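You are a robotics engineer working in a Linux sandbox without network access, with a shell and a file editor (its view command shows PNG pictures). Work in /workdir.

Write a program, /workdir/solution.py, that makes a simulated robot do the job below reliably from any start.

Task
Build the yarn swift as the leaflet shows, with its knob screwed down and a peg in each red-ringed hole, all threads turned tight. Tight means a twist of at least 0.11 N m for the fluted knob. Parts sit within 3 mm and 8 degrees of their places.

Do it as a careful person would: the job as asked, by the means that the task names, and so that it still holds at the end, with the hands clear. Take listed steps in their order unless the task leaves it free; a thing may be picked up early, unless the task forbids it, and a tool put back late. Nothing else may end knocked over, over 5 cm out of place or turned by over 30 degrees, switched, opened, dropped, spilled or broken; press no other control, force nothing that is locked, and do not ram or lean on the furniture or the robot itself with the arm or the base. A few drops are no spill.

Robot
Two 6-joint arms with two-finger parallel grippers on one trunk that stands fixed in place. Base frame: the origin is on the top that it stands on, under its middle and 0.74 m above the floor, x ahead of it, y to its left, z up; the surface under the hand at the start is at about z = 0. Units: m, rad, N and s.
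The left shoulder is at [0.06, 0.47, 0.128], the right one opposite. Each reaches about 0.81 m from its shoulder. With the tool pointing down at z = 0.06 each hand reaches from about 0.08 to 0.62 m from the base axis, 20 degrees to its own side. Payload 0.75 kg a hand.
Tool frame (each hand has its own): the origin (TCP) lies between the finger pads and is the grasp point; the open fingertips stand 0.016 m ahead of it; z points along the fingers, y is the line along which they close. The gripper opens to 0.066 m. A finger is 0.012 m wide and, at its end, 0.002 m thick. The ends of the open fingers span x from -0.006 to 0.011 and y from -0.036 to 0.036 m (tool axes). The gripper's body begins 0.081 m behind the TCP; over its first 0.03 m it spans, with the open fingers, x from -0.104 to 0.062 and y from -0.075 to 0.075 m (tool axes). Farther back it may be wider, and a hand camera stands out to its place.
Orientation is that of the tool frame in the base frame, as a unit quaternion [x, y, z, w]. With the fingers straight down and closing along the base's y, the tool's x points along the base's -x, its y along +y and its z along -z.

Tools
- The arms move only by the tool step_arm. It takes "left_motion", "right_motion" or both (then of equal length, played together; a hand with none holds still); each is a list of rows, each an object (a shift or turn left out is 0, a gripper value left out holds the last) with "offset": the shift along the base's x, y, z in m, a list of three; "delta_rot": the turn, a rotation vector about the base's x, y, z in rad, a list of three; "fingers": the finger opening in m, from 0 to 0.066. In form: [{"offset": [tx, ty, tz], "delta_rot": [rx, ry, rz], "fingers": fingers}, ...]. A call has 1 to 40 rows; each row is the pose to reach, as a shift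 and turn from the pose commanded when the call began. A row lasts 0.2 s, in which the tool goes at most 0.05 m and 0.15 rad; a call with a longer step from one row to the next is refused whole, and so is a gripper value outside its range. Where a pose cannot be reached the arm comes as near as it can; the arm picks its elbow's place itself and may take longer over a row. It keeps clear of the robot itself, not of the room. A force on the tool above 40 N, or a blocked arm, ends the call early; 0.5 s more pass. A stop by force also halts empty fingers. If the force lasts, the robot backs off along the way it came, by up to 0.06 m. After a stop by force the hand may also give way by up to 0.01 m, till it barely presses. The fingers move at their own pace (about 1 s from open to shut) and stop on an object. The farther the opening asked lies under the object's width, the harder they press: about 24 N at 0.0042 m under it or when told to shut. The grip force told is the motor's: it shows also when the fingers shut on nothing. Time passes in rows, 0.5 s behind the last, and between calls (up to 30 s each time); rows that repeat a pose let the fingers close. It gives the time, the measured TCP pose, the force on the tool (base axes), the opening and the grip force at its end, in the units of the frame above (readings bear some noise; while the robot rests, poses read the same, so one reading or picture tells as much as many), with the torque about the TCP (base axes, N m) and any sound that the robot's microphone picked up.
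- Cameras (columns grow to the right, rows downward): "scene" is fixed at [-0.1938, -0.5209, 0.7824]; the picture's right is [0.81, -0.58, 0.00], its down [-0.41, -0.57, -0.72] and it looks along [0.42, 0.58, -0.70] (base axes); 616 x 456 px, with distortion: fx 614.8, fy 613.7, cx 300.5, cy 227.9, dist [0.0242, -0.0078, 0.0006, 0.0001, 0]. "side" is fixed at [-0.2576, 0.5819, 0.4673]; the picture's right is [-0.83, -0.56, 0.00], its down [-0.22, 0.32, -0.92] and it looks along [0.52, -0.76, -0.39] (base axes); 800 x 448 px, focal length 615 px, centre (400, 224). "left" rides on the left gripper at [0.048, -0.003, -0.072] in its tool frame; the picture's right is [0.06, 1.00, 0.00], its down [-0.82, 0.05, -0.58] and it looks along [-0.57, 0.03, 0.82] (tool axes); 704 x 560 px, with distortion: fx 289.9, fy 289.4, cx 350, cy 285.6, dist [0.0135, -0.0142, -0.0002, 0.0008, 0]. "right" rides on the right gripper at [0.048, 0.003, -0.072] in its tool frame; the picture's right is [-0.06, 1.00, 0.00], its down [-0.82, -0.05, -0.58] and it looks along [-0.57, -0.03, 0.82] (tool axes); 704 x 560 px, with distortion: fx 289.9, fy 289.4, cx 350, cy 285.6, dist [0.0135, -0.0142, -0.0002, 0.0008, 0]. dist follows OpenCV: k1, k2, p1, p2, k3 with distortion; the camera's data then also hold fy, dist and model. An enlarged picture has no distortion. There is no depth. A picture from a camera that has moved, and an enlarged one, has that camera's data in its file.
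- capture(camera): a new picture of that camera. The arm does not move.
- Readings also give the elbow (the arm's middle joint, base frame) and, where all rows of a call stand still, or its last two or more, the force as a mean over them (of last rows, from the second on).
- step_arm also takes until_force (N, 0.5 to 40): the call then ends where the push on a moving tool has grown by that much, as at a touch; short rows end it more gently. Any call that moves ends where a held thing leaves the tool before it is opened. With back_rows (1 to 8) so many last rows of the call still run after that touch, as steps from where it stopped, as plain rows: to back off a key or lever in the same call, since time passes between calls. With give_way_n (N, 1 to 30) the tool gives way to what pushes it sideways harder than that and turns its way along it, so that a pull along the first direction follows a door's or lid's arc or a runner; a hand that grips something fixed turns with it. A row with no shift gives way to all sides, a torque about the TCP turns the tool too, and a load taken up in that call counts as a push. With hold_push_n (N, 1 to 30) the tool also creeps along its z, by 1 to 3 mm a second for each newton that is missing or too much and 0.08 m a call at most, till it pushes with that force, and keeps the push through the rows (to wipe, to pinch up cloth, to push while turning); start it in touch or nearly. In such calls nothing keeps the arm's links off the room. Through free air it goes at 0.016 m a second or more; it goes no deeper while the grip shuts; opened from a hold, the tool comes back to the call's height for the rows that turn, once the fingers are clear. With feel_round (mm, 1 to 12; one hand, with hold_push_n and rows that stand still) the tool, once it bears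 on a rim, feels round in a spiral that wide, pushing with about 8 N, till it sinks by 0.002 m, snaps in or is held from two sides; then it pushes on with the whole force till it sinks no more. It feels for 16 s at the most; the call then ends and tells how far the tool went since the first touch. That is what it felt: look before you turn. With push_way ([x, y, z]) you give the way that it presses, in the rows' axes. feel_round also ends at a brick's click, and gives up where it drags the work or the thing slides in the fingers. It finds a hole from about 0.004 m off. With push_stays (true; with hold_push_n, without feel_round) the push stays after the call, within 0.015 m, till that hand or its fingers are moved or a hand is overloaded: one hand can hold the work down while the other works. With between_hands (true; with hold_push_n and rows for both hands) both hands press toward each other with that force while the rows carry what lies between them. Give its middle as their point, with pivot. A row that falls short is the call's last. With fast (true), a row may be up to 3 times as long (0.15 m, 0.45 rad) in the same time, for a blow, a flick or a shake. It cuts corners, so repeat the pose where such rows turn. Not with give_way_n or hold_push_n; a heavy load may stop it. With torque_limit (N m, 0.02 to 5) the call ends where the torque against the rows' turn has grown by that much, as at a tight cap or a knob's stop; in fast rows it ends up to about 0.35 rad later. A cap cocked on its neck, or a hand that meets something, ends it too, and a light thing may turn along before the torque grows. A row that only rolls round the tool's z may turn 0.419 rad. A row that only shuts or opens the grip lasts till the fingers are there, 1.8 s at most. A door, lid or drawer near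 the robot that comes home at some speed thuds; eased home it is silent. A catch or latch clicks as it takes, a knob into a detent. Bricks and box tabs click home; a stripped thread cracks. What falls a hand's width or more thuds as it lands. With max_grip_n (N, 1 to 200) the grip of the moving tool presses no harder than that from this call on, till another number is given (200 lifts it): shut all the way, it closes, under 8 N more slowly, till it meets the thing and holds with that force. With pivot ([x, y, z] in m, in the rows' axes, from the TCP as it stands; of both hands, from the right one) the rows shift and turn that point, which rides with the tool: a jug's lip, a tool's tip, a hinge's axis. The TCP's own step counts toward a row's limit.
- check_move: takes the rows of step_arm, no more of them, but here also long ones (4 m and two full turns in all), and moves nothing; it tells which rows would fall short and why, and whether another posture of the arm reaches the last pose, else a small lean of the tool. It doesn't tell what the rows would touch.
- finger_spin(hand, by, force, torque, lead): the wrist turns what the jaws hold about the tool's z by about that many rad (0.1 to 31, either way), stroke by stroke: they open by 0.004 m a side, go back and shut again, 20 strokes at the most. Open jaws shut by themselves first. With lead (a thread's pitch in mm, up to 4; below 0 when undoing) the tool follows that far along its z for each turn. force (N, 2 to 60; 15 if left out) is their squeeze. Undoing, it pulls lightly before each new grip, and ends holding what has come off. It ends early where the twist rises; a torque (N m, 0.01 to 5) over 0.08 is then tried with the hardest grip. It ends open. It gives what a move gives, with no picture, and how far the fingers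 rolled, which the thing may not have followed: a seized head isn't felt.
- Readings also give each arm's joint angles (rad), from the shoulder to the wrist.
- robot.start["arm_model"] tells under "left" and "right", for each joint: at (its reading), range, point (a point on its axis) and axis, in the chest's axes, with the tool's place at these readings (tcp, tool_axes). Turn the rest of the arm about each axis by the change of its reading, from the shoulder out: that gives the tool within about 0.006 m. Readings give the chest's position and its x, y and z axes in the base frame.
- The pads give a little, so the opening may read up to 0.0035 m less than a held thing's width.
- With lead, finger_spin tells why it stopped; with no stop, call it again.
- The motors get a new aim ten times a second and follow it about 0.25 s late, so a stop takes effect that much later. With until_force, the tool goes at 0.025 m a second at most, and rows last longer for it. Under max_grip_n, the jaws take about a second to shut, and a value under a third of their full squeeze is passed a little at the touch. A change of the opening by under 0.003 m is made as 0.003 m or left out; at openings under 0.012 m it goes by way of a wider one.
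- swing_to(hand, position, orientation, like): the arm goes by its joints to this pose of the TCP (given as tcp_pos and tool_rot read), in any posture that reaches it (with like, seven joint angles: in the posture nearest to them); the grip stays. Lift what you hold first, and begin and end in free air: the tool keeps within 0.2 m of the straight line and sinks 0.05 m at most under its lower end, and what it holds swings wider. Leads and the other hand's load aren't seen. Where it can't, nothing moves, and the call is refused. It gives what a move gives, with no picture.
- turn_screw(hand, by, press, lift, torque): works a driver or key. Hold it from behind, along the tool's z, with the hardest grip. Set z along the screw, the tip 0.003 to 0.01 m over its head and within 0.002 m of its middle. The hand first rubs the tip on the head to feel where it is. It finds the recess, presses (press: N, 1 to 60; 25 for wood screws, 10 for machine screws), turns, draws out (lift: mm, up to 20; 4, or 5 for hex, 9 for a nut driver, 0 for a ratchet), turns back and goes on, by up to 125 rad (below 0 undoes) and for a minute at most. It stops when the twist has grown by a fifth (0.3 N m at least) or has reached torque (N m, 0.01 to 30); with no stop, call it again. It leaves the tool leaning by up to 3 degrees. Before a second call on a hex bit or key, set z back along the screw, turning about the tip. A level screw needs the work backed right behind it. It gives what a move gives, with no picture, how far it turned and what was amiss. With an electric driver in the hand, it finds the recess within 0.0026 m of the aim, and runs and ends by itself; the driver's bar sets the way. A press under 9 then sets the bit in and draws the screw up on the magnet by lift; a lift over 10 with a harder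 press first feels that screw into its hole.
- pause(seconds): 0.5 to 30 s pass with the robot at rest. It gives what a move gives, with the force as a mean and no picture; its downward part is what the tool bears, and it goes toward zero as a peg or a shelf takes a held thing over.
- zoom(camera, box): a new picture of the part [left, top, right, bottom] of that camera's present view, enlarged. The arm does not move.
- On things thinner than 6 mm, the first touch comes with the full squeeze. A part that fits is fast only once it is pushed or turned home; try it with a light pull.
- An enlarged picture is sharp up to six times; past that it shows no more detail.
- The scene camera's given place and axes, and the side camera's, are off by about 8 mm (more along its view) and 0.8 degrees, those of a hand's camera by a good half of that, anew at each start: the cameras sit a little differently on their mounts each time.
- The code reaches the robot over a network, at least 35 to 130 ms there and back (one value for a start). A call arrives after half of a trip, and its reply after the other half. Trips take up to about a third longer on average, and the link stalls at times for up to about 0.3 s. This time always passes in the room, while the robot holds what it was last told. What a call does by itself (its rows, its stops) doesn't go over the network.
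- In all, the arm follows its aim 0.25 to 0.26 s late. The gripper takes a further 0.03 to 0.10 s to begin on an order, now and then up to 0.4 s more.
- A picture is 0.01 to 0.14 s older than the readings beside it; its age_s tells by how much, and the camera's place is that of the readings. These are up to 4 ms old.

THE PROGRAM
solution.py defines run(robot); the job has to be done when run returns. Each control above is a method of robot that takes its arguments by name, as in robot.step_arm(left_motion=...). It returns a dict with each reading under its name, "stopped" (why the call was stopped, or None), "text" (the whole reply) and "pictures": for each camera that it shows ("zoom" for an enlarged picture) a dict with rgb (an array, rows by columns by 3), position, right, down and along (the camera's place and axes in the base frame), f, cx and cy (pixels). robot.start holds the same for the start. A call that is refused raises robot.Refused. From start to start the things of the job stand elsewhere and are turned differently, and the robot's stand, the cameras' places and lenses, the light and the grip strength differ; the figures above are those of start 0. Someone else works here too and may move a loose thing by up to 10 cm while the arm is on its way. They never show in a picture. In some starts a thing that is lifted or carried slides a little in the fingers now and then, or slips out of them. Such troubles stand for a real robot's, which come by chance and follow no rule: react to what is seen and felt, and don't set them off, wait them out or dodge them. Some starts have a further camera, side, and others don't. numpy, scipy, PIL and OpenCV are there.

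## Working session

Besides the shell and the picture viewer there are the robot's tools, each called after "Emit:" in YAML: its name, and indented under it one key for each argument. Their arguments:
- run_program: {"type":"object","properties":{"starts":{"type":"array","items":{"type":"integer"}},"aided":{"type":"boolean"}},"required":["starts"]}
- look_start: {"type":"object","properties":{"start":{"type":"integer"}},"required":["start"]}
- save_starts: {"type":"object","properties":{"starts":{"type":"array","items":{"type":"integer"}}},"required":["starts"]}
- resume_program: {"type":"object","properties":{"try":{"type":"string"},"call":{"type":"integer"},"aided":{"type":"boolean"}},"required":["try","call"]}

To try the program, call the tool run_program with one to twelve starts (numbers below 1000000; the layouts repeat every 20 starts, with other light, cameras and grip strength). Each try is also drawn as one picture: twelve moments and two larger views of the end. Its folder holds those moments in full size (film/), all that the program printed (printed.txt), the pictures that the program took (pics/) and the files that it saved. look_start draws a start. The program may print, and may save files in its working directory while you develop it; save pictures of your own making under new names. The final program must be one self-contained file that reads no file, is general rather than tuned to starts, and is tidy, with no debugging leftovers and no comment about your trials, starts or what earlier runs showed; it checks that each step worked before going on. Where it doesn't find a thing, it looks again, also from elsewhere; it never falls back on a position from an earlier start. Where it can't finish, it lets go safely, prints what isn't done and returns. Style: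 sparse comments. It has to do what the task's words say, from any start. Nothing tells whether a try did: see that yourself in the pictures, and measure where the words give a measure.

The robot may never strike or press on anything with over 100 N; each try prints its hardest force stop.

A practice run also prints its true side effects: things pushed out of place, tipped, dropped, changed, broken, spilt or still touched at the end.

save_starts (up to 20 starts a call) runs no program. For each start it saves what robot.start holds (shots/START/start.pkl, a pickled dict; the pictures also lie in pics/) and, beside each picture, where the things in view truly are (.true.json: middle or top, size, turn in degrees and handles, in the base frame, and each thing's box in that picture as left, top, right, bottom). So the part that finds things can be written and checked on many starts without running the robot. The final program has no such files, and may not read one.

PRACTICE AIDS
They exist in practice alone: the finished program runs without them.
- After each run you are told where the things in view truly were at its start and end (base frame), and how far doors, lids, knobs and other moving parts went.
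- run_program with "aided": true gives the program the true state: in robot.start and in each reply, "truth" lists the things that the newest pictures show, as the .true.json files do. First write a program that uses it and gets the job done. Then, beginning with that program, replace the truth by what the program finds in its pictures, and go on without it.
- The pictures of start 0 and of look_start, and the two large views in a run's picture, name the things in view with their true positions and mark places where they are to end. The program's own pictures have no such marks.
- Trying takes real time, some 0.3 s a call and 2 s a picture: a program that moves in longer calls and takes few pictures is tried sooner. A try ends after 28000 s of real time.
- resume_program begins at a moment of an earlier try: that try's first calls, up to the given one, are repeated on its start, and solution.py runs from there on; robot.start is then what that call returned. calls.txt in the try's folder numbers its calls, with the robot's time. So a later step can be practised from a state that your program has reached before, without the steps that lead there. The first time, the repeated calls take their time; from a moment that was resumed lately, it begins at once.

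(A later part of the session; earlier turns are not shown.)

View /workdir/runs/047_start261/film.png

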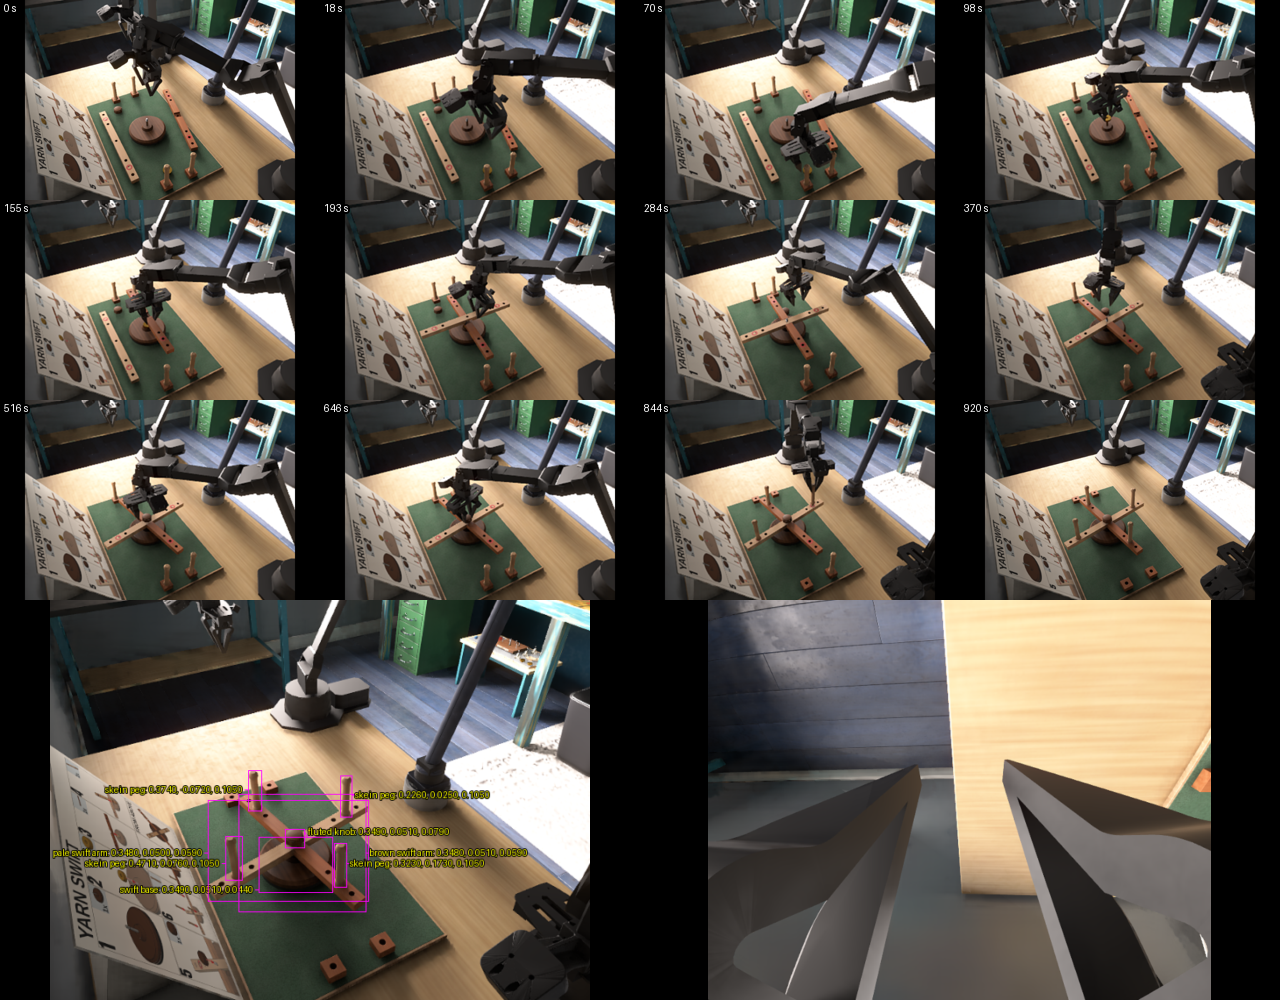

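```bash
cd /workdir; cat src/j_job.py
```

```text
from i_find import *

# ---------------------------------------------------------------- the job

PITCH, STROKE, KNOB_SLACK = 1.25 * MM, 2.6, 24 * MM
YAWS = np.arange(12) * 15 * DEG


class Builder(Finder):
    def __init__(self, robot):
        super().__init__(robot)
        self.drawn, self.tight, self.idle_twists = False, False, []

    def turn_cross(self, angle, hand, poses):
        bench = self.bench
        self.note('turn', angle)
        bar = min(bench.mounted, key=lambda bar: abs(apply(inv(bar.T) @ poses[0], TIP)[1]))
        self.straddle(hand, bar, inv(bar.T) @ poses[0], 44 * MM)
        hand.set_fingers(bar.width + 4 * MM)
        start = hand.aimed
        hand.follow([bench.spin(angle * s) @ start for s in np.r_[np.linspace(0, 1, len(poses)), [1] * 4]])
        bench.put(bench.brown, bench.spin(angle) @ bench.brown.T)
        hand.set_fingers(44 * MM)
        self.withdraw(hand)
        self.confirm(hand, bench.brown)

    def turn_till(self, rate, enough):
        """Turns the cross as little as it takes for rate() to fall under enough, or else to its lowest."""
        bench, best = self.bench, (rate(), None)
        for angle in [side * k * 15 * DEG for k in range(1, 7) for side in (1, -1)] * bool(bench.mounted):
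            if best[0] < enough:
                break
            with bench.supposing(bench.brown, bench.spin(angle) @ bench.brown.T):
                rating = rate() + 0.2 * enough
            if rating < best[0]:
                _, hand, poses = self.planner.turning(bench.mounted, angle)
                best = (rating, (angle, hand, poses)) if hand else best
        if best[1]:
            self.turn_cross(*best[1])

    def make_room(self):
        """Draws the base aside by its spindle, by no more than 4 cm, if the cross would not fit where it stands."""
        bench, base, planner = self.bench, self.bench.base, self.planner
        cross = lambda yaw: [bench.on_spindle(BAR_SEAT, yaw + k * math.pi / 2) for k in (0, 1)]
        room = lambda: max(planner.room(*cross(yaw)) for yaw in YAWS[:6])
        if self.drawn or room() > 10 * MM:
            return
        ways = []
        for shift in lattice((-40, -40, 0), (40, 40, 0), 10):
            with bench.supposing(base, shifted(base.T, shift)):
                rim = apply(base.T, HULLS[BASE] + EZ * 6 * MM)
                on_felt = np.all(np.abs(apply(inv(bench.board.T), rim)[:, :2]) < BOARD_REACH + 10 * MM)
                if norm(shift) < 41 * MM and on_felt and clearance(rim, bench.obstacles(base)) > 6 * MM:
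                    ways.append((min(room(), 30 * MM) - norm(shift) / 4, shift))
        gain, shift = max(ways, key=lambda way: way[0], default=(-math.inf, None))
        plan = planner.transfer(base, [(lambda: shifted(base.T, shift), 0)], 40 * MM) if gain > room() else NO_PLAN
        if plan.hand:
            hand = plan.hand
            self.note('draw', (shift / MM).round())
            self.straddle(hand, base, inv(base.T) @ plan.start @ plan.grip, plan.opening)
            hand.set_fingers(0.0)
            self.drawn, start = True, hand.pose
            gone = lambda: gap(hand.pose, start)[:3] * [1, 1, 0]
            while norm(shift - gone()) > 8 * MM and norm(gap(hand.aimed, hand.pose)[:3]) < 45 * MM:
                hand.go(shifted(hand.aimed, 0.6 * (shift - gone())), 4 * MM)
            bench.put(base, shifted(base.T, gone()))
            hand.go(hand.pose)
            hand.set_fingers(plan.opening)
            self.withdraw(hand)
            self.confirm(hand, base)

    def fetch(self, thing, goals, mouth, upright=False):
        """Brings the part to a little over its mate, if need be by way of a handier spot."""
        planner, height = self.planner, mouth + 12 * MM
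        if not thing.hand:
            if self.bench.mounted and thing.T[2, 3] < 40 * MM:
                self.turn_till(lambda: 30 * MM / max(planner.headroom(thing, self.bench.mounted), MM), 2.0)
            transfer = lambda: planner.transfer(thing, goals, height + 5 * MM, upright)
            if transfer().cost > 12:
                self.turn_till(lambda: transfer().cost, 12)
            if transfer().cost > 18:
                cost, plan, spot = planner.relay(thing, goals, height + 5 * MM, upright)
                if cost < transfer().cost:
                    self.take(thing, plan)
                    self.put_down(plan.hand, [spot])
            if transfer().cost == math.inf:
                raise Trouble(f'the {thing.name} is out of reach')
            self.take(thing, transfer())
        if planner.landing(thing.hand, thing, inv(thing.hand.grip), goals, height + 5 * MM)[0] == math.inf:
            self.put_down(thing.hand)
            raise Trouble(f'the {thing.name} has to be taken differently')
        return thing.hand, self.carry(thing.hand, goals, height)

    def height_of(self, hand, thing, goal, doubt=7):
        """Looks how high over its place a part has come to rest, which is unsure by doubt (mm)."""
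        thing.T = shifted(goal(), EZ * np.clip(thing.T[2, 3] - goal()[2, 3], 0, 0.03) / 2)
        if not self.bench.look(hand, thing, spread((0.3, 0.3, doubt), (2, 2, 2 * thing.is_bar)))[thing].found:
            thing.on, thing.lost = None, True
            raise Trouble(f'the {thing.name} is not where it was left')
        self.note('rests', thing.T[:3, 3] - goal()[:3, 3])
        return thing.T[2, 3] - goal()[2, 3]

    def leave(self, hand, goal, mate):
        """Lets the part slide home between loose fingers, shaking it if it hangs, and checks that it has."""
        thing = hand.held
        self.let_go(hand, 4 * MM)
        thing.on = mate
        for reach in (4, 4, 6, 6):
            height = self.height_of(hand, thing, goal)
            if height < 2.5 * MM:
                break
            T = hand.aimed
            hand.follow([shifted(T, T[:3, 1] * reach * MM * s) for s in (0.5, 1, 1, 0, -1, -1, -0.5, 0, 0)])
        if thing.shape is PEG and height > thing.slack:
            self.grasp(hand, thing, thing.T)
            raise Trouble('the peg hangs in its hole')
        hand.set_fingers(thing.width + (22 if thing.shape is PEG else 12) * MM)
        self.withdraw(hand)
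        if self.height_of(hand, thing, goal, 0.8 if height < 2.5 * MM else 7) > thing.slack:
            thing.on = None
            raise Trouble(f'the {thing.name} has not gone home')

    def fit_washer(self):
        base, mouth = self.bench.base, SPINDLE_TOP - HUB_TOP
        if not self.bench.washer.hand:
            self.make_room()
        hand, goal = self.fetch(self.bench.washer, [(lambda: self.bench.on_spindle(HUB_TOP), 0)], mouth)
        self.confirm(hand, base)
        self.insert(hand, goal, mouth, base, MM)
        self.leave(hand, goal, base)

    def fit_brown(self):
        """The brown bar is laid so that the pale one and the knob can still be taken and put on."""
        bench, planner, mouth = self.bench, self.planner, SPINDLE_TOP - BAR_SEAT
        goals = []
        for yaw in YAWS:
            crossed = lambda: bench.on_spindle(BAR_SEAT, yaw + math.pi / 2)
            with bench.supposing(bench.brown, bench.on_spindle(BAR_SEAT, yaw)):
                covered = [planner.headroom(part, [bench.brown]) < 16 * MM for part in (bench.pale, bench.knob)]
                cost = 12 if covered[0] else min(planner.transfer(bench.pale, [(crossed, 0)], 40 * MM).cost, 12)
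            cost += 4 * covered[1] + planner.cramping(crossed())
            goals.append((lambda yaw=yaw: bench.on_spindle(BAR_SEAT, yaw), cost))
        hand, goal = self.fetch(bench.brown, goals, mouth)
        self.confirm(hand, bench.base)
        self.insert(hand, goal, mouth, bench.base, mouth - 12 * MM)
        self.leave(hand, goal, bench.base)

    def fit_pale(self):
        bench, mouth = self.bench, SPINDLE_TOP - BAR_SEAT - BAR_HEIGHT / 2
        crossed = lambda: bench.on_spindle(BAR_SEAT, yaw_of(bench.brown.T) + math.pi / 2)
        hand, goal = self.fetch(bench.pale, [(crossed, 0)], mouth)
        self.confirm(hand, bench.base)
        self.confirm(hand, bench.brown)
        self.insert(hand, goal, mouth, bench.base, mouth - 12 * MM)
        self.leave(hand, goal, bench.brown)

    def fit_knob(self):
        bench, mouth = self.bench, SPINDLE_TOP - KNOB_SEAT
        hand, goal = self.fetch(bench.knob, [(lambda: bench.on_spindle(KNOB_SEAT), 0)], mouth, upright=True)
        self.confirm(hand, bench.base)
        self.note('grip', (hand.grip[:2, 3] / MM).round(1), round(tilt_of(hand.grip @ pose(R=DOWN)) / DEG))
        if self.askew(hand):
            self.put_down(hand)
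            raise Trouble('the knob sits askew in the fingers')
        self.enter(hand, goal, mouth, bench.base)
        if not self.askew(hand):
            self.catch_thread(hand, goal, mouth)
        self.let_go(hand, KNOB_SLACK)
        bench.knob.on = bench.base
        self.screw_down(hand)

    @staticmethod
    def askew(hand):
        return norm(hand.grip[:2, 3]) > 3.5 * MM or tilt_of(hand.grip @ pose(R=DOWN)) > 5 * DEG

    def catch_thread(self, hand, goal, mouth):
        """Gives the knob its first turn. In doubt it is turned well back, so that it lifts off without the swift."""
        try:
            self.stroke(hand, False)
            self.confirm(hand, self.bench.base)
            if self.miss(hand, goal())[2] > mouth - 1.5 * MM:
                raise Trouble('the knob has not caught the thread')
        except Trouble:
            hand.roll(-STROKE - hand.rolled, -3 * MM)
            raise

    def stroke(self, hand, near):
        """Turns the gripped knob as far as the wrist goes; tells whether it has met resistance."""
        angle = STROKE - hand.rolled
        try:
            hand.roll(angle, PITCH * angle / (2 * math.pi), 0.07 if near else 0.13, torque_limit=0.1 if near else 0.25)
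        except Trouble as stop:
            if 'torque' not in str(stop):
                raise
            return True
        if not near:
            self.idle_twists.append(hand.twist)
        return hand.twist > np.median(self.idle_twists or [0.08]) + 0.05

    def snug(self, hand):
        """Turns on by small steps until the twist, less the wrist's friction, is well over what is asked."""
        idle, firm, twist = np.median(self.idle_twists or [0.08]), 0, 0.1
        while hand.rolled < 2.9:
            hand.roll(0.025 if twist > 0.05 else 0.07)
            twist = hand.twist - idle
            firm += twist > 0.12
            self.note('twist', twist)
            if twist > 0.21 and firm > 1 or twist > 0.3 or firm > 16:
                return True
        return False

    def screw_down(self, hand=None):
        knob, seat = self.bench.knob, lambda: self.bench.on_spindle(KNOB_SEAT)
        if hand is None:
            plan = self.planner.transfer(knob, [(lambda: knob.T, 0)], 10 * MM, upright=True)
            if plan.hand is None:
                raise Trouble('the knob is out of reach')
            hand = plan.hand
            self.straddle(hand, knob, inv(knob.T) @ plan.start @ plan.grip, knob.width + KNOB_SLACK)
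        for _ in range(16):
            hand.go(shifted(hand.aimed, EZ * 5 * MM))
            hand.roll(-STROKE - hand.rolled)
            knob.T = shifted(seat(), EZ * (knob.T[2, 3] - seat()[2, 3] - 0.5 * MM))
            if not self.bench.look(hand, knob, spread((0.3, 0.3, 2), (1, 1, 0)))[knob].found:
                self.confirm(hand, knob)
            height = knob.T[2, 3] - seat()[2, 3]
            self.note('knob', height)
            upright = rot_between(hand.pose[:3, 2], -EZ) @ hand.pose[:3, :3]
            self.settle(hand, pose(seat()[:3, 3] + EZ * (height + 22 * MM), upright), np.zeros(3), 0.6 * MM)
            hand.set_fingers(0.0)
            if not hand.holds(knob):
                raise Trouble('the fingers have missed the knob')
            near = height < 4.4 * MM
            self.tight = self.stroke(hand, near) and near and self.snug(hand)
            hand.set_fingers(knob.width + KNOB_SLACK)
            if self.tight:
                return self.withdraw(hand)
        raise Trouble('the knob does not tighten')

    def fit_peg(self):
        bench = self.bench
        pegs = [peg for peg in bench.pegs if peg.hand] or [peg for peg in bench.pegs if not peg.on]
        holes = [(bar, end) for bar in bench.mounted for end in (-RING_AT, RING_AT)
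                 if not any(peg.on and norm(gap(peg.T, bench.hole(bar, end))[:2]) < 0.02 for peg in bench.pegs)]
        goals = [(lambda hole=hole: bench.hole(*hole), 0) for hole in holes]
        peg = pegs[0]
        if not peg.hand:
            costs = [[self.planner.transfer(peg, [goal], 30 * MM).cost for goal in goals] for peg in pegs]
            costs = np.minimum(costs, 20)
            order = min(permutations(range(len(pegs))), key=lambda order: costs[range(len(pegs)), order].sum())
            hardest = np.argmax([cost if cost < 20 else -1 for cost in costs[range(len(pegs)), order]])
            peg, goals = pegs[hardest], [goals[order[hardest]]]
        hand, goal = self.fetch(peg, goals, STUB)
        bar = min(holes, key=lambda hole: norm(bench.hole(*hole)[:3, 3] - goal()[:3, 3]))[0]
        self.confirm(hand, bar)
        self.insert(hand, goal, STUB, bar, 0.0)
        self.leave(hand, goal, bar)

    def remaining(self):
        """The steps still to do, in the leaflet's order, each with its words."""
        bench = self.bench
        steps = [(bench.washer.on, self.fit_washer, 'washer on the spindle'),
                 (bench.brown.on, self.fit_brown, 'brown bar on the washer'),
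                 (bench.pale.on, self.fit_pale, 'pale bar across the brown one'),
                 (bench.knob.on, self.fit_knob, 'knob on the thread'),
                 (self.tight, self.screw_down, 'knob turned tight')]
        steps += [(peg.on, self.fit_peg, 'a peg in a red-ringed hole') for peg in bench.pegs]
        return [(step, words) for done, step, words in steps if not done]

    def inspect(self):
        """Looks the finished swift over."""
        hand = self.view(self.bench.base.T[:3, 3], self.bench.hands)
        self.note('inspect')
        if hand:
            self.survey(hand)
            self.locate()
        if self.remaining():
            raise Trouble('a part has left its place')

    def recover(self):
        """After a trouble: notes what has left the fingers, and gets the hands clear."""
        reply = self.robot.pause(seconds=1.0)
        for hand in self.bench.hands:
            hand.read(reply)
            if hand.held and not hand.holds(hand.held):
                hand.held.T, hand.held.lost = hand.pose @ hand.grip, True
                hand.held.hand = hand.held = None
            if hand.pose[2, 3] < 0.18 and not (hand.held and self.planner.headroom(hand.held, self.bench.mounted) < 0):
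                if not hand.held:
                    hand.set_fingers(min(max(hand.width + 8 * MM, 30 * MM), OPEN))
                self.withdraw(hand)

    def start_afresh(self):
        """When a trouble comes again: empties the hands and looks everything over."""
        for hand in self.bench.hands:
            if hand.held:
                self.put_down(hand)
        self.look_over()

    def clear_away(self):
        """Puts down what is still held, and draws both hands back."""
        for hand in self.bench.hands:
            try:
                if hand.held:
                    try:
                        self.put_down(hand)
                    except Trouble:
                        self.set_down_here(hand)
                self.park(hand)
            except (Trouble, self.robot.Refused) as trouble:
                print(f'The {hand.name} hand stays where it is: {trouble}')

    def build(self):
        troubles = []
        while len(troubles) < 30 and all(troubles.count(trouble) < 5 for trouble in troubles):
            try:
                if troubles:
                    self.recover()
                self.locate()
                if troubles[-2:-1] == troubles[-1:] != []:
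                    self.start_afresh()
                    self.locate()
                while self.remaining():
                    self.remaining()[0][0]()
                self.inspect()
                break
            except (Trouble, self.robot.Refused) as trouble:
                print(f'Starting over from here: {trouble}')
                troubles.append((len(self.remaining()), str(trouble)))
        if self.bench.board.known:
            self.clear_away()
        for _, words in self.remaining():
            print(f'Not done: {words}')


def run(robot):
    Builder(robot).build()
```

```bash
cd /workdir; cat src/i_find.py
```

```text
from h_work import *

# ---------------------------------------------------------------- finding the parts

# How a thing may rest: the height of its outline from above, the yaws worth trying, and its pose.
Attitude = namedtuple('Attitude', 'face yaws T', defaults=((0,), np.eye(4)))
ATTITUDES = {BOARD: [Attitude(8.7 * MM, range(-30, 31))], BASE: [Attitude(23 * MM)],
             WASHER: [Attitude(8 * MM)], KNOB: [Attitude(18 * MM)],
             **dict.fromkeys((BROWN, PALE), [Attitude(BAR_HEIGHT, np.arange(0, 180, 1.5))]),
             PEG: [Attitude(9 * MM, range(0, 360, 6), ON_ITS_SIDE), Attitude(98 * MM)]}
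END_FOR_END = pose(EZ * PEG_HEIGHT, DOWN)
SHAFT = np.outer(np.arange(30, 90, 6), EZ * MM)
Guess = namedtuple('Guess', 'T mate weight loose', defaults=(None, 1.0, None))


class Overhead:
    """A picture redrawn from straight above, true to scale for what lies at one height."""
    CELL, RIM = 2 * MM, 160

    def __init__(self, picture, height):
        x, y = np.meshgrid(np.arange(-0.02, 0.62, self.CELL), np.arange(-0.56, 0.56, self.CELL))
        self.places = np.dstack([x, y, np.full_like(x, height)])
        uv = picture.project(self.places)
        self.rgb, self.seen = picture.sample(uv), picture.inside(uv)

    def matches(self, thing, attitude):
        """Level poses, the likeliest first, at which the thing's outline and colour show."""
        spacing = {BOARD: 16, BASE: 9}.get(thing.shape, 5) * MM
        points, tangents, _ = thing.shape.edges(apply(inv(attitude.T), EZ), spacing)
        points, tangents = apply(attitude.T, points), tangents @ attitude.T[:3, :3].T
        keep = (np.abs(points[:, 2] - attitude.face) < 5.5 * MM) & (np.abs(tangents[:, 2]) < 0.5)
        points, tangents, inner = points[keep], tangents[keep], face_points(thing, attitude)
        maps = np.concatenate([soften(edge_channels(self.rgb), 3), [thing.tinted(self.rgb) - 0.5]]) * self.seen
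        maps = np.pad(maps.astype(np.float32), ((0, 0), (self.RIM, self.RIM), (self.RIM, self.RIM)))
        rows, columns = self.seen.shape
        best, best_yaw = np.full((rows, columns), -1.0, np.float32), np.zeros((rows, columns))
        for yaw in np.array(attitude.yaws) * DEG:
            R, score = rot(EZ * yaw), np.zeros((rows, columns), np.float32)
            ways = direction_of(*np.cross(EZ, tangents @ R.T)[:, :2].T)
            by_colour, by_edges = (inner, [8] * len(inner), 0.3 * len(points) / len(inner)), (points, ways, 1)
            for places, channels, weight in (by_colour, by_edges):
                for channel, (i, j, _) in zip(channels, np.round(places @ R.T / self.CELL).astype(int) + self.RIM):
                    score += maps[channel, j:j + rows, i:i + columns]
                score *= weight
            best_yaw[score > best] = yaw
            best = np.maximum(best, score)
        peaks = np.argwhere((best == ndimage.maximum_filter(best, 9)) & (best > 0.15 * len(points)))
        return [flat_pose(self.places[j, i], best_yaw[j, i]) for j, i in sorted(peaks, key=lambda at: -best[tuple(at)])]


def face_points(thing, attitude):
    """Some points spread over the side of the thing that shows from above."""
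    points = lattice((-240, -240, 0), (240, 240, 0), 6)
    points[:, 2] = thing.shape.top(attitude.T, points)
    points = points[np.abs(points[:, 2] - attitude.face) < 9 * MM - 2 * MM * (thing.shape is not PEG)]
    return points[np.random.default_rng(0).permutation(len(points))[:40]]


class Finder(Worker):
    def __init__(self, robot):
        super().__init__(robot)
        self.wary = True

    def find_board(self, picture, camera_loose):
        bench = self.bench
        for match in Overhead(picture, FELT_Z).matches(bench.board, *ATTITUDES[BOARD])[:3]:
            picture.pose = picture.given
            board = Item(BOARD, shifted(match, -EZ * FELT_Z), spread((15, 15, 0), (0, 0, 2)))
            pegs = [Item(PEG, board.T @ pose(p), parent=board) for p in HOLDERS]
            fit = Fit([picture], [board, *pegs], camera_loose)
            if fit.search(board, [board, *pegs]).search().refine() and board.found:
                for thing, item in zip([bench.board] + bench.pegs, fit.items):
                    thing.T, thing.lost = item.T, False
                return

    def resting(self, thing, T, under_cross=False):
        """How the thing comes to lie if it is let down from T."""
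        bench, points = self.bench, HULLS[thing.shape] @ T[:3, :3].T
        under = [(other.shape, other.T) for other in bench.things[1:6]
                 if other.known and not other.hand and not (under_cross and other.on)]
        ground = np.max([shape.top(at, points + T[:3, 3]) for shape, at in [(SLAB, bench.board.T)] + under], axis=0)
        plane = np.c_[np.ones(len(points)), points[:, :2], -points[:, :2]]
        z, *slope = linprog(plane.mean(0) + 1e-3, -plane, points[:, 2] - ground, bounds=[(-1, 1)] + [(0, 0.4)] * 4).x
        return pose([*T[:2, 3], z], rot_between(unit([*np.subtract(slope[:2], slope[2:]), 1]), EZ) @ T[:3, :3])

    def seats(self, thing):
        """Where a part may sit in the swift as built so far, or in a holder: (pose, what it is built onto)."""
        bench = self.bench
        if thing.shape is PEG:
            seats = [(bench.board.T @ pose(p), None) for p in HOLDERS]
            for bar, along, end in product(bench.mounted, (RING_AT, *OTHER_HOLES), (-1, 1)):
                seats += [(bench.hole(bar, along * end), bar if along == RING_AT else None)] * bar.known
            return seats
        if not bench.base.known:
            return []
        if thing is bench.washer:
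            return [(bench.on_spindle(HUB_TOP), bench.base)]
        if thing is bench.brown and bench.washer.on:
            return [(bench.on_spindle(BAR_SEAT, k * 18 * DEG), bench.base) for k in range(20)]
        if thing is bench.pale and bench.brown.on and bench.brown.known:
            return [(bench.on_spindle(BAR_SEAT, yaw_of(bench.brown.T) + math.pi / 2), bench.brown)]
        if thing is bench.knob and bench.pale.on:
            return [(bench.on_spindle(KNOB_SEAT + 6 * MM), bench.base)]
        return []

    def strays(self, thing, attitude, picture):
        """Poses, loose on the board or the table, that the picture suggests."""
        eye, poses = picture.pose[:3, 3], []
        for match in Overhead(picture, FELT_Z + attitude.face).matches(thing, attitude)[:40]:
            for under_cross in (False, True)[:1 + bool(self.bench.mounted)]:
                seen, ground = match[:3, 3], FELT_Z
                for _ in range(2):
                    at = shifted(match, (eye - seen) * (ground - FELT_Z) / (eye[2] - seen[2]))
                    T = self.resting(thing, at @ attitude.T, under_cross)
                    ground = (T @ inv(attitude.T))[2, 3]
                free = clearance(apply(T, EZ * thing.height / 2)[None], self.bench.obstacles(thing))
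                is_new = all(norm(gap(T, P)) > MM for P in poses)
                if is_new and ground < 0.07 and free > min(thing.height, thing.width) / 4:
                    poses.append(T)
        return poses[:16 if attitude.T is ON_ITS_SIDE else 8]

    def guesses(self, thing, picture):
        """A lost part may sit in a seat, stick in the one that it was last seen at, or lie about."""
        bench, last = self.bench, thing.T
        taken = [other.T[:3, 3] for other in bench.pegs if other.known and thing.shape is PEG]
        guesses = [Guess(T, mate) for T, mate in self.seats(thing) if all(norm(T[:3, 3] - p) > 0.01 for p in taken)]
        if thing.on and thing.is_bar:
            return guesses
        lean = 12 if thing.shape is PEG else 4
        for T, mate, *_ in guesses[:] if last is not None else []:
            if norm(gap(T, last)[:2]) < 30 * MM and abs(wrap(yaw_of(T) - yaw_of(last))) * thing.is_bar < 10 * DEG:
                guesses.append(Guess(T, mate, 0.9, spread((1.5, 1.5, 11), (lean, lean, 6 * thing.is_bar))))
        usual = ATTITUDES[thing.shape][0]
        if thing is bench.base and bench.washer.on:
            return [Guess(T, None, 1.25) for T in [last] + self.strays(thing, usual, picture)]
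        for attitude in ATTITUDES[thing.shape][:1 if last is None else 2]:
            for T in self.strays(thing, attitude, picture):
                doubtful = thing.shape is PEG or thing.is_bar or T[2, 3] > FELT_Z + 6 * MM
                weight = 1.0 if not doubtful else 0.8 if self.wary else 0.95
                guesses.append(Guess(T, None, weight))
                if attitude.T is ON_ITS_SIDE:
                    guesses.append(Guess(T @ END_FOR_END, None, weight))
        return guesses

    def judge(self, thing, guess, picture, hand):
        """Fits the thing, and what sits on it, from this guess on: (merit, pose, mate)."""
        was, thing.on, thing.lost = thing.on, guess.mate, False
        with self.bench.supposing(thing, guess.T):
            items = self.bench.items(hand)
            item = items[thing]
            item.loose = thing.play(wide=True) if guess.loose is None else guess.loose
        thing.on, thing.lost = was, True
        own = [other for other in items.values() if item in other.lineage]
        for other in items.values():
            other.unseen = other not in own
        fit = Fit([picture], [*items.values()] + ([hand.fingers()] if hand else []))
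        fit.search(item, own).refine()
        if item.shown < 26 or not (guess.mate or self.resembles(thing, item, fit)):
            return 0.0, None, None
        merit = sum(other.support * other.shown for other in own) / (sum(other.shown for other in own) + 8)
        seated = guess.loose is None or abs(item.T[2, 3] - guess.T[2, 3]) < thing.slack and tilt_of(item.T) < 6 * DEG
        weight = guess.weight * (1 if guess.mate or self.marked(thing, item, fit) else 0.7)
        return merit * weight, item.T, guess.mate if seated else None

    @staticmethod
    def colours(item, points, fit):
        """The colours at those of the item's points that show."""
        picture, points = fit.pictures[0], apply(item.T, points)
        keep = picture.inside(picture.project(points))
        for other in fit.items:
            if other is not item:
                keep &= ~other.shape.hides(apply(inv(other.T), points), apply(inv(other.T), fit.camera[:3, 3]))
        return picture.sample(picture.project(points)[None])[0][keep]

    def notched(self, bar, fit):
        """Whether a bar shows a notch from above; None if its middle is out of sight."""
        picture, strengths = fit.pictures[0], []
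        for x in (-13.6, 13.6):
            edge = lattice((x, -10, 15.8), (x, 10, 15.8), 3.5)
            if len(self.colours(bar, edge, fit)) < len(edge):
                return None
            uv = picture.project(apply(bar.T, edge))
            du, dv = unit(uv[-1] - uv[0])
            offset, strength, _ = picture.find_edges(uv, np.tile([-dv, du], (len(uv), 1)), 1)
            strengths.append(np.median(strength * (np.abs(offset) < 2)))
        return max(strengths) > 0.55

    def face(self, thing, item, fit):
        points = SHAFT if thing.shape is PEG else face_points(thing, ATTITUDES[thing.shape][0])
        return self.colours(item, points, fit)

    def resembles(self, thing, item, fit):
        """Judged by colour; but glare pales the brown bar, so the notch tells the bars apart wherever it shows."""
        brown, pale, rgb = self.bench.brown, self.bench.pale, self.face(thing, item, fit)
        notched = self.notched(item, fit) if thing.is_bar else None
        if notched is None:
            return thing.tinted(rgb).sum() > len(rgb) / 2
        return notched == (thing is brown) and (brown.tinted(rgb) | pale.tinted(rgb)).sum() > len(rgb) / 2

    def marked(self, thing, item, fit):
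        """What tells a part from a mere strip of wood: a bar's red rings and its middle, a lying peg's ends."""
        if thing.is_bar:
            redness = lambda rgb: rgb @ [1, -2, 1] / (rgb.sum(1) + 1)
            red = max(np.median(redness(self.face(thing, item, fit))), 0) + 0.06
            ring = np.array([heading(k * 30 * DEG) * 8 * MM + EZ * BAR_HEIGHT for k in range(12)])
            rings = [self.colours(item, ring + end * RING_AT, fit) for end in (-EX, EX)]
            return any(np.sum(redness(rgb) > red) > 4 for rgb in rings) and self.notched(item, fit) is not None
        if thing.shape is PEG and tilt_of(item.T) > 50 * DEG:
            shaft = self.face(thing, item, fit)
            beyond = [self.colours(item, np.outer(z, EZ * MM), fit) for z in ((-12, -18), (119, 125))]
            return all(norm(rgb.mean(0) - shaft.mean(0)) > 0.2 * norm(shaft.mean(0)) for rgb in beyond if len(rgb))
        return True

    def seek(self, picture, hand=None):
        """Looks for the lost things in a picture whose camera has been fitted; returns those found."""
        bench, found = self.bench, set()
        for thing in bench.things[1:]:
            if thing.lost:
                verdicts = [self.judge(thing, guess, picture, hand) for guess in self.guesses(thing, picture)]
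                merit, T, mate = max(verdicts, key=lambda verdict: verdict[0], default=(0.0, None, None))
                self.note('seek', thing, merit, T, hand)
                if merit > 0.5:
                    bench.put(thing, T)
                    thing.lost, thing.on = False, mate
                    found.add(thing)
        return found

    def glance(self):
        """Takes hints from the fixed cameras."""
        bench, loose = self.bench, spread(10, 0.9)
        for camera, data in self.robot.start['pictures'].items():
            if camera in ('left', 'right') or not any(thing.lost for thing in bench.things):
                continue
            if bench.board.lost:
                self.find_board(Picture(self.robot.capture(camera=camera)['pictures'][camera]), loose)
            if bench.board.known:
                whole = Picture(data)
                uv = whole.project(apply(bench.board.T, lattice((-240, -400, 0), (200, 400, 60), 800)))
                box = np.clip([uv.min(0), uv.max(0)], 0, [whole.width, whole.height]).astype(int)
                picture = Picture(self.robot.zoom(camera=camera, box=box.ravel().tolist())['pictures']['zoom'])
                Fit([picture], list(bench.items().values()), loose).search().refine()
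                self.seek(picture)

    def view(self, spot, hands):
        """Brings a hand's camera over this spot, and returns that hand; None if neither gets there."""
        turns = [(rot(EZ * yaw * DEG) @ rot(-EY * tilt * DEG) @ DOWN, (tilt / 20) ** 2 + (yaw / 90) ** 2)
                 for yaw in range(-90, 91, 30) for tilt in (0, 15, 30)]
        poses = [(pose([*spot[:2], 0] - R[:, 2] * 0.21, R), cost) for R, cost in turns]
        ways = [(*self.planner.best(hand, poses, OPEN, self.bench.obstacles(), 0.0), hand) for hand in hands]
        cost, k, hand = min(ways, key=lambda way: way[0] + 5 * bool(way[2].held))
        if cost == math.inf:
            return None
        self.travel(hand, poses[k][0])
        return hand

    def survey(self, hand):
        """Looks with this hand from where it is; returns the things that it makes sure of."""
        bench = self.bench
        items = bench.look(hand)
        if not bench.anchored:
            return set()
        sure = set()
        for thing, item in items.items():
            if thing.hand or thing is bench.board:
                continue
            unlike = not item.found or thing.is_bar and not self.resembles(thing, item, bench.fit)
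            built = thing.on or thing is bench.base and bench.washer.on
            if item.missing or unlike and item.shown > 35 and not built:
                bench.lose(thing)
            elif not unlike or item.found and built:
                sure.add(thing)
        return sure | self.seek(bench.picture, hand)

    def look_over(self):
        sure = set()
        for hand, (x, y) in product(self.bench.hands, ((0.02, 0.19), (-0.03, 0.06))):
            if self.view(apply(self.bench.board.T, [x, y * hand.side, 0]), [hand]):
                sure |= self.survey(hand)
        return sure

    def first_survey(self):
        """Finds the board, and lets each hand learn its true pose over it."""
        bench = self.bench
        self.glance()
        for hand in bench.hands:
            hand.swing(self.parked(hand))
        self.glance()
        for hand in bench.hands:
            if bench.board.lost:
                hand.swing(pose([0.24, 0.15 * hand.side, 0.27], DOWN))
                self.find_board(Picture(self.robot.capture(camera=hand.name)['pictures'][hand.name]), spread(6, 3))
                hand.swing(self.parked(hand))
        if bench.board.lost:
            raise Trouble('the board is nowhere to be seen')
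        sure = self.look_over()
        for _ in range(3):
            bench.recentre()
        return sure

    def locate(self):
        """Looks, from more and more places, till a hand's camera has shown each thing that was lost."""
        bench, self.wary = self.bench, True
        wanted = {thing for thing in bench.things[1:] if thing.lost}
        if bench.board.lost:
            wanted -= self.first_survey()
        elif wanted:
            for hand in bench.hands:
                if not self.is_parked(hand):
                    wanted -= self.survey(hand)
            if wanted:
                for hand in bench.hands:
                    self.park(hand)
                self.glance()
        raster = list(apply(bench.board.T, lattice((-150, -300, 0), (110, 300, 0), 150)))
        visited = []
        while True:
            wanted |= {thing for thing in bench.things if thing.lost}
            if not wanted:
                return
            hints = [thing.T[:3, 3] for thing in bench.things if thing in wanted and thing.T is not None]
            spots = hints + sorted(raster, key=lambda spot: norm(spot - (hints or [bench.board.T[:3, 3]])[0]))
            spots = [spot for spot in spots if all(norm((spot - old)[:2]) > 0.04 for old in visited)]
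            if spots:
                visited.append(spots[0])
                hand = self.view(spots[0], bench.hands)
                wanted -= self.survey(hand) if hand else set()
            elif self.wary:
                self.wary, visited = False, []
            else:
                raise Trouble('not found: ' + ', '.join(thing.name for thing in wanted))
```

```bash
cd /workdir; cat src/h_work.py src/e_hand.py
```

```text
from g_plan import *

# ---------------------------------------------------------------- handling one part


def squared(thing, T):
    """The part's pose in the tool's frame once the pads have closed on it."""
    across = T[:3, 1] * np.sign(T[1, 1]) if thing.is_bar else unit(EY - T[1, 2] * T[:3, 2])
    T = pose(TIP, rot_between(across, EY)) @ pose(-TIP) @ T
    return shifted(T, -EY * T[1, 3])


class Worker:
    def __init__(self, robot):
        self.robot, self.bench = robot, Bench(robot)
        self.planner = Planner(self.bench)

    def note(self, *words):
        pass

    @staticmethod
    def parked(hand):
        return pose([0.28, 0.52 * hand.side, 0.23], DOWN)

    def travel(self, hand, T, **options):
        for other in self.bench.hands:
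            if other is not hand:
                self.park(other)
        self.move(hand, T, **options)

    def move(self, hand, T, **options):
        if hand.was_stopped:
            hand.swing(hand.lead(hand.aim))
        hand.trim = np.zeros(6)
        hand.follow(self.planner.route(hand, T, options.get('fingers', 0.0)), **options)

    def is_parked(self, hand):
        return norm(hand.reading[:3, 3] - self.parked(hand)[:3, 3]) < 0.03

    def park(self, hand):
        if not self.is_parked(hand):
            self.move(hand, hand.true(hand.chain.inverse(self.parked(hand))))
            hand.swing(self.parked(hand))

    def withdraw(self, hand, distance=45 * MM):
        """Backs out along the fingers, or up with a part."""
        T = hand.aimed
        way = -T[:3, 2] if not hand.held else EZ if hand.held.lying else hand.held.T[:3, 2]
        for d in np.arange(distance, 0, -5 * MM):
            back = shifted(T, way * d)
            if hand.solve(back) is not None:
                return hand.go(back, 10 * MM)

    def confirm(self, hand, thing):
        """Looks, and makes sure that the thing, and what the hand holds, are about where they were."""
        bench, before = self.bench, thing.T
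        items = bench.look(hand, thing)
        doubts = [other for other, item in items.items()
                  if item.missing and bench.anchored and other is not bench.board or
                  other in (thing, hand.held) and not item.found and item.shown > 25]
        for doubtful in doubts:
            if not items[doubtful].found:
                items = bench.look(hand, doubtful, doubtful.play(wide=True), bench.picture)
            if not items[doubtful].found and items[doubtful].shown > 25:
                if not doubtful.hand:
                    bench.lose(doubtful)
                raise Trouble(f'the {doubtful.name} is not where it was')
        return norm(thing.T[:3, 3] - before[:3, 3])

    def settle(self, hand, T, point, tolerance):
        """Hops until the point, given in the tool's frame, rests over its place for T."""
        goal, up = hand.solve(T), hand.solve(shifted(T, EZ * 8 * MM))
        if goal is None or up is None:
            raise Trouble('out of reach')
        up = goal + np.where(up >= goal, 1, -1) * np.maximum(np.abs(up - goal), 0.012)
        for k in range(9):
            error = np.abs(apply(hand.pose, point) - apply(T, point))
            if norm(error[:2]) < tolerance * (1 + 0.1 * k) and error[2] < 2 * MM:
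                return
            if k < 8:
                hand.trim += np.clip(0.5 * (goal - hand.q), -0.004, 0.004) * (k > 0)
                rise = [hand.aim + (up - hand.aim) * s for s in (0.6, 1)]
                hand.play([hand.lead(q) for q in rise + [up + (goal - up) * s for s in (0.35, 0.65, 0.9, 1, 1)]])
        if norm(error[:2]) > 4 * MM or error[2] > 6 * MM:
            raise Trouble('the hand does not come to rest in place')

    def straddle(self, hand, thing, grip, opening):
        """Brings the open fingers down round the thing, to the tool pose grip in its frame."""
        target = lambda: thing.T @ grip
        points = apply(thing.T, np.vstack([HULLS[thing.shape], EZ * thing.height]))
        tip = apply(target(), TIP)
        over = points[np.linalg.norm((points - tip)[:, :2], axis=1) < 50 * MM, 2].max() + 10 * MM - tip[2]
        self.travel(hand, self.planner.raised(hand, target(), target()[2, 3] + over + 25 * MM), fingers=opening)
        if self.confirm(hand, thing) > 12 * MM:
            raise Trouble(f'the {thing.name} has been moved')
        hand.go(shifted(target(), EZ * over))
        self.confirm(hand, thing)
        self.settle(hand, shifted(target(), EZ * over), TIP, MM)
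        hand.go(target(), 6 * MM)
        for _ in range(3):
            high = hand.pose[2, 3] - target()[2, 3]
            if high > 0.8 * MM:
                hand.go(shifted(hand.aimed, -EZ * min(high, 3 * MM)), 2 * MM)

    def take(self, thing, plan):
        hand, turn = plan.hand, inv(thing.T) @ plan.start
        self.note('take', thing, plan)
        self.straddle(hand, thing, turn @ plan.grip, plan.opening)
        self.grasp(hand, thing, thing.T @ turn)
        self.withdraw(hand, 25 * MM)
        self.confirm(hand, thing)

    @staticmethod
    def grasp(hand, thing, T):
        hand.set_fingers(0.0)
        hand.held, hand.grip, thing.hand, thing.on = thing, squared(thing, inv(hand.pose) @ T), hand, None
        thing.T = hand.pose @ hand.grip
        if not hand.holds(thing):
            raise Trouble(f'the fingers have missed the {thing.name}')

    def carry(self, hand, goals, height):
        """Carries the held part to this height over the handiest goal, which it returns."""
        cost, goal = self.planner.landing(hand, hand.held, inv(hand.grip), goals, height + 5 * MM)
        if cost == math.inf:
            raise Trouble(f'the {hand.held.name} cannot be put in place as it is held')
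        self.travel(hand, shifted(goal(), EZ * height) @ inv(hand.grip))
        return goal

    def miss(self, hand, goal):
        return hand.held.T[:3, 3] - goal[:3, 3]

    def hover(self, hand, goal, mate):
        """Brings the held part to rest at goal(), judged by the camera."""
        for _ in range(3):
            T = goal() @ inv(hand.grip)
            if norm(gap(T, hand.aimed)) > 12 * MM:
                hand.go(T, 8 * MM)
            self.settle(hand, T, hand.grip[:3, 3], 0.55 * MM)
            self.confirm(hand, mate)
            miss = self.miss(hand, goal())
            if norm(miss[:2]) < 0.8 * MM and abs(miss[2]) < 2.5 * MM:
                return

    def sink(self, hand, goal, height):
        """Lowers the held part to this height over its place; tells how high it is then."""
        hand.go(shifted(hand.aimed, -EZ * (self.miss(hand, goal())[2] - height)), 3.5 * MM)
        self.bench.look(hand)
        self.note('sink', self.miss(hand, goal()))
        return self.miss(hand, goal())[2]

    def enter(self, hand, goal, mouth, mate):
        """Sets the part on its mate, which it meets at the height mouth over its place, till it goes in."""
        spots = lattice((-3, -3, 0), (3, 3, 0), 0.3)
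        near = lambda offsets: np.exp(-(np.linalg.norm(offsets[..., :2], axis=-1) / MM) ** 4)
        belief = (1 + (spots ** 2).sum(1) / (1.6 * MM) ** 2) ** -3
        for _ in range(20):
            aside = spots[np.argmax(near(spots[:, None] - spots) @ belief)]
            self.hover(hand, lambda: shifted(goal(), aside + EZ * (mouth + 3 * MM)), mate)
            height = self.sink(hand, goal, mouth - 3 * MM)
            if mouth - 2.2 * MM < height < mouth - 0.6 * MM:
                height = self.sink(hand, goal, height - 2.5 * MM)
            if height < mouth - 2.2 * MM:
                return
            belief *= 1 - 0.8 * near(spots - self.miss(hand, goal()))
            hand.go(shifted(hand.aimed, EZ * 7 * MM))
        raise Trouble(f'the {hand.held.name} does not go in')

    def lower(self, hand, goal, height):
        """Lowers the part in short steps, down to this height or till it stalls; tells how high it is then."""
        now = self.miss(hand, goal())[2]
        while now > height + 1.5 * MM:
            step = min(now - height, 12 * MM if now - height > 15 * MM else 5 * MM)
            before, now = now, self.sink(hand, goal, now - step)
            if before - now < 0.4 * step:
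                break
        return now

    def insert(self, hand, goal, mouth, mate, height):
        """Enters the held part and lowers it, down to this height or at least well past the mouth."""
        self.enter(hand, goal, mouth, mate)
        if self.lower(hand, goal, height) > mouth - 9 * MM and self.lower(hand, goal, height) > mouth - 5 * MM:
            raise Trouble(f'the {hand.held.name} does not go in')

    def let_go(self, hand, slack):
        thing = hand.held
        thing.T = hand.pose @ hand.grip
        hand.set_fingers(min(thing.width + slack, OPEN))
        hand.held = thing.hand = None

    def put_down(self, hand, spots=None):
        """If the fingers reach below the part, it falls the last bit."""
        thing, spots = hand.held, spots or self.planner.free_spots(hand.held)
        for fall in np.array([0, 4, 10]) * MM:
            goals = [(lambda spot=spot: shifted(spot(), EZ * fall), cost) for spot, cost in spots]
            if self.planner.landing(hand, thing, inv(hand.grip), goals, 33 * MM)[0] < math.inf:
                break
        goal = self.carry(hand, goals, 28 * MM)
        self.bench.look(hand)
        if thing.shape is PEG and not thing.lying:
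            self.enter(hand, goal, STUB, thing)
        self.lower(hand, goal, -MM)
        self.let_go(hand, 14 * MM)
        level = rot_between(thing.T[:3, 2], goal()[:3, 2]) @ thing.T[:3, :3]
        thing.T = pose([*thing.T[:2, 3], goal()[2, 3] - fall], level)
        self.withdraw(hand)

    def set_down_here(self, hand):
        """Lowers the part where it is, till it stalls, and lets go."""
        below = flat_pose([*hand.held.T[:2, 3], 0])
        self.lower(hand, lambda: below, 0.0)
        self.let_go(hand, 14 * MM)
        self.withdraw(hand)
from d_fit import *

# ---------------------------------------------------------------- one arm

DOWN = np.diag([-1.0, 1.0, -1.0])
OPEN = 66 * MM
TIP = np.array([3, 0, 16]) * MM


class Trouble(Exception):
    """A step went wrong and has to be taken up again."""


def between(A, B, s, yaw=None):
    """The pose a share s of the way from A to B, turning by yaw about the vertical."""
    turn = B[:3, :3] @ A[:3, :3].T
    if yaw is None:
        yaw = math.atan2(turn[1, 0] - turn[0, 1], turn[0, 0] + turn[1, 1])
    lean = rotvec(rot(-EZ * yaw) @ turn)
    return pose(A[:3, 3] + s * (B[:3, 3] - A[:3, 3]), rot(EZ * yaw * s) @ rot(lean * s) @ A[:3, :3])


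def sweep(A, B, pace=25 * MM, yaw=None):
    """Poses from A to B, one for each row, easing in and out."""
    turn = 2 * norm(gap(between(A, B, 0.5, yaw), A)[3:])
    rows = int(1.3 * max(norm(B[:3, 3] - A[:3, 3]) / pace, turn / 0.1)) + 2
    shares = np.arange(1, rows + 1) / rows
    return [between(A, B, s - 0.3 * math.sin(2 * math.pi * s) / (2 * math.pi), yaw) for s in shares]


class Hand:
    """Poses are true poses of the tool: the readings, corrected by what the hand's camera has shown."""
    FRICTION = np.array([5.3, 8.5, 9.1, 2.4, 2.5, 6.5]) * 1e-3
    SAG = np.array([0, 34, 35, 50, 30, 0]) * 1e-3
    DOUBT = np.r_[[0.03] * 6, 0.018, 0.018, 0.003, 0.004, 0.004, 0.02]

    def __init__(self, robot, name):
        self.robot, self.name, self.side = robot, name, 1 if name == 'left' else -1
        self.chain = Chain(robot.start['arm_model'][name], np.array(robot.start['chest position']))
        self.offsets, self.covariance = np.zeros(12), np.diag(self.DOUBT ** 2)
        self.sightings, self.rest, self.rest_at = [], np.zeros(6), np.zeros(6)
        self.held, self.grip, self.was_stopped = None, None, True
        self.read(robot.start)
        self.command, self.drag, self.trim = self.reading, np.zeros(6), np.zeros(6)
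        self.aim = self.q
        picture = Picture(robot.start['pictures'][name])
        picture.pose = inv(self.reading) @ picture.given
        fingers = Item(fingers_shape(self.width), np.eye(4))
        self.mount = Fit([picture], [fingers], spread(4, 0.35)).search().refine().camera

    def read(self, reply):
        own = lambda key: reply[f'{self.name}_{key}']
        self.reading = pose(own('tcp_pos'), Rotation.from_quat(own('tool_rot')).as_matrix())
        self.q = self.chain.polish(self.reading, np.array(own('joint angles'))[Chain.JOINTS])
        self.width, self.twist = own('gripper_width'), own('torque')[2]
        return reply

    @property
    def pose(self):
        return self.true(self.q)

    def modelled(self, q):
        """The pose by the joint offsets and the stand's offset, and its derivative by these."""
        T, J = self.chain.jacobian(q + self.offsets[:6])
        T = pose(self.offsets[6:9], rot(self.offsets[9:])) @ T
        by_stand = np.eye(6)
        by_stand[:3, 3:] = np.cross(np.eye(3), T[:3, 3]).T
        return T, np.c_[J, by_stand]

    def nearby(self, q):
        return self.rest * math.exp(-0.5 * norm((q - self.rest_at) / [0.3, 0.4, 0.5, 1, 1, 2]) ** 2)

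    def true(self, q):
        return moved(self.modelled(q)[0], self.nearby(q))

    def solve(self, T):
        """The joint readings at which the tool truly has this pose, or None."""
        stand = inv(pose(self.offsets[6:9], rot(self.offsets[9:])))
        q = self.chain.inverse(stand @ T)
        if q is None:
            return None
        q = self.chain.polish(stand @ moved(T, -self.nearby(q - self.offsets[:6])), q) - self.offsets[:6]
        low, high = self.chain.limits.T
        if q[2] < self.chain.straight + 0.14 or np.any(q < low + 0.05) or np.any(q > high - 0.05):
            return None
        return q

    def learn(self, T, covariance):
        """Takes in that the tool was seen at T."""
        self.sightings = self.sightings[-24:] + [(self.q, T, covariance)]
        self.refit()

    def refit(self):
        for _ in range(2):
            information = np.diag(self.DOUBT ** -2.0)
            pull = -information @ self.offsets
            for q, seen, unsure in self.sightings:
                model, H = self.modelled(q)
                weight = np.linalg.inv(unsure + H[:, :6] @ H[:, :6].T * 0.004 ** 2 + np.diag([1e-6] * 3 + [1e-5] * 3))
                information += H.T @ weight @ H
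                pull += H.T @ weight @ gap(seen, model)
            self.covariance = np.linalg.inv(information)
            self.offsets = self.offsets + self.covariance @ pull
        for q, seen, _ in self.sightings[-1:]:
            self.rest, self.rest_at = gap(seen, self.modelled(q)[0]), q

    def camera_spread(self):
        T, H = self.modelled(self.q)
        tool = H @ self.covariance @ H.T + np.diag([2 * MM] * 3 + [0.4 * DEG] * 3) ** 2
        lever = np.eye(6)
        lever[:3, 3:] = np.cross(np.eye(3), T[:3, :3] @ self.mount[:3, 3]).T
        return lever @ np.linalg.cholesky(tool)

    def picture(self):
        picture = Picture(self.robot.capture(camera=self.name)['pictures'][self.name])
        picture.pose = self.pose @ self.mount
        return picture

    def fingers(self):
        return Item(fingers_shape(self.width), self.pose, rides=True, unseen=True)

    def sag(self, q):
        T, points, axes = self.chain.frames(q)
        return self.SAG * np.cross(axes, np.array([points[4]] * 3 + [T[:3, 3]] * 3) - points)[:, 2]

    def lead(self, q):
        """The pose to command so that the soft joints come to q."""
        self.drag = np.clip(self.drag + (q - self.aim) / 0.002, -1, 1)
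        self.aim = q
        return self.chain.forward(q + self.sag(q) + self.FRICTION * self.drag + self.trim)

    def play(self, commands, **options):
        fingers = {'fingers': options.pop('fingers')} if 'fingers' in options else {}
        for first in range(0, len(commands), 40):
            part = commands[first:first + 40]
            rows = [{'offset': d[:3].tolist(), 'delta_rot': d[3:].tolist(), **fingers}
                    for d in (gap(T, self.command) for T in part)]
            reply = self.read(self.robot.step_arm(**{self.name + '_motion': rows}, **options))
            if reply['stopped']:
                self.aim, self.drag, self.trim = self.q, np.zeros(6), np.zeros(6)
                self.command, self.was_stopped = self.lead(self.q), True
                raise Trouble(reply['stopped'])
            self.command = part[-1]

    def follow(self, poses, **options):
        joints = [self.solve(T) for T in poses]
        if any(q is None for q in joints):
            raise Trouble('out of reach')
        self.play([self.lead(q) for q in joints + joints[-1:]], **options)

    @property
    def aimed(self):
        return self.true(self.aim)

    def go(self, T, pace=20 * MM, **options):
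        self.follow(sweep(self.aimed, T, pace), **options)

    def swing(self, T):
        """Goes to a pose in the readings' terms; the command is then known exactly."""
        q = self.chain.inverse(T)
        self.read(self.robot.swing_to(hand=self.name, position=T[:3, 3].tolist(), like=np.insert(q, 2, 0).tolist(),
                                      orientation=Rotation.from_matrix(T[:3, :3]).as_quat().tolist()))
        self.command, self.aim, self.drag, self.trim = T, self.q, np.zeros(6), np.zeros(6)
        self.was_stopped = False

    @property
    def rolled(self):
        return self.aim[5] * self.chain.sense

    def holds(self, thing):
        return abs(self.width - thing.width + 1.5 * MM) < 4 * MM

    def roll(self, angle, drop=0.0, step=0.13, **options):
        """Turns the wrist clockwise, as seen from behind, while the tool sinks by drop."""
        start, d = self.aim, np.linalg.solve(self.chain.jacobian(self.aim)[1], np.r_[0, 0, -drop, 0, 0, 0])
        d[5], rows = angle * self.chain.sense, int(abs(angle) / step) + 1
        self.play([self.lead(start + d * min(k / rows, 1)) for k in range(1, rows + 2)], **options)

    def set_fingers(self, opening, **options):
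        self.play([self.command] * 2, fingers=opening, **options)
```

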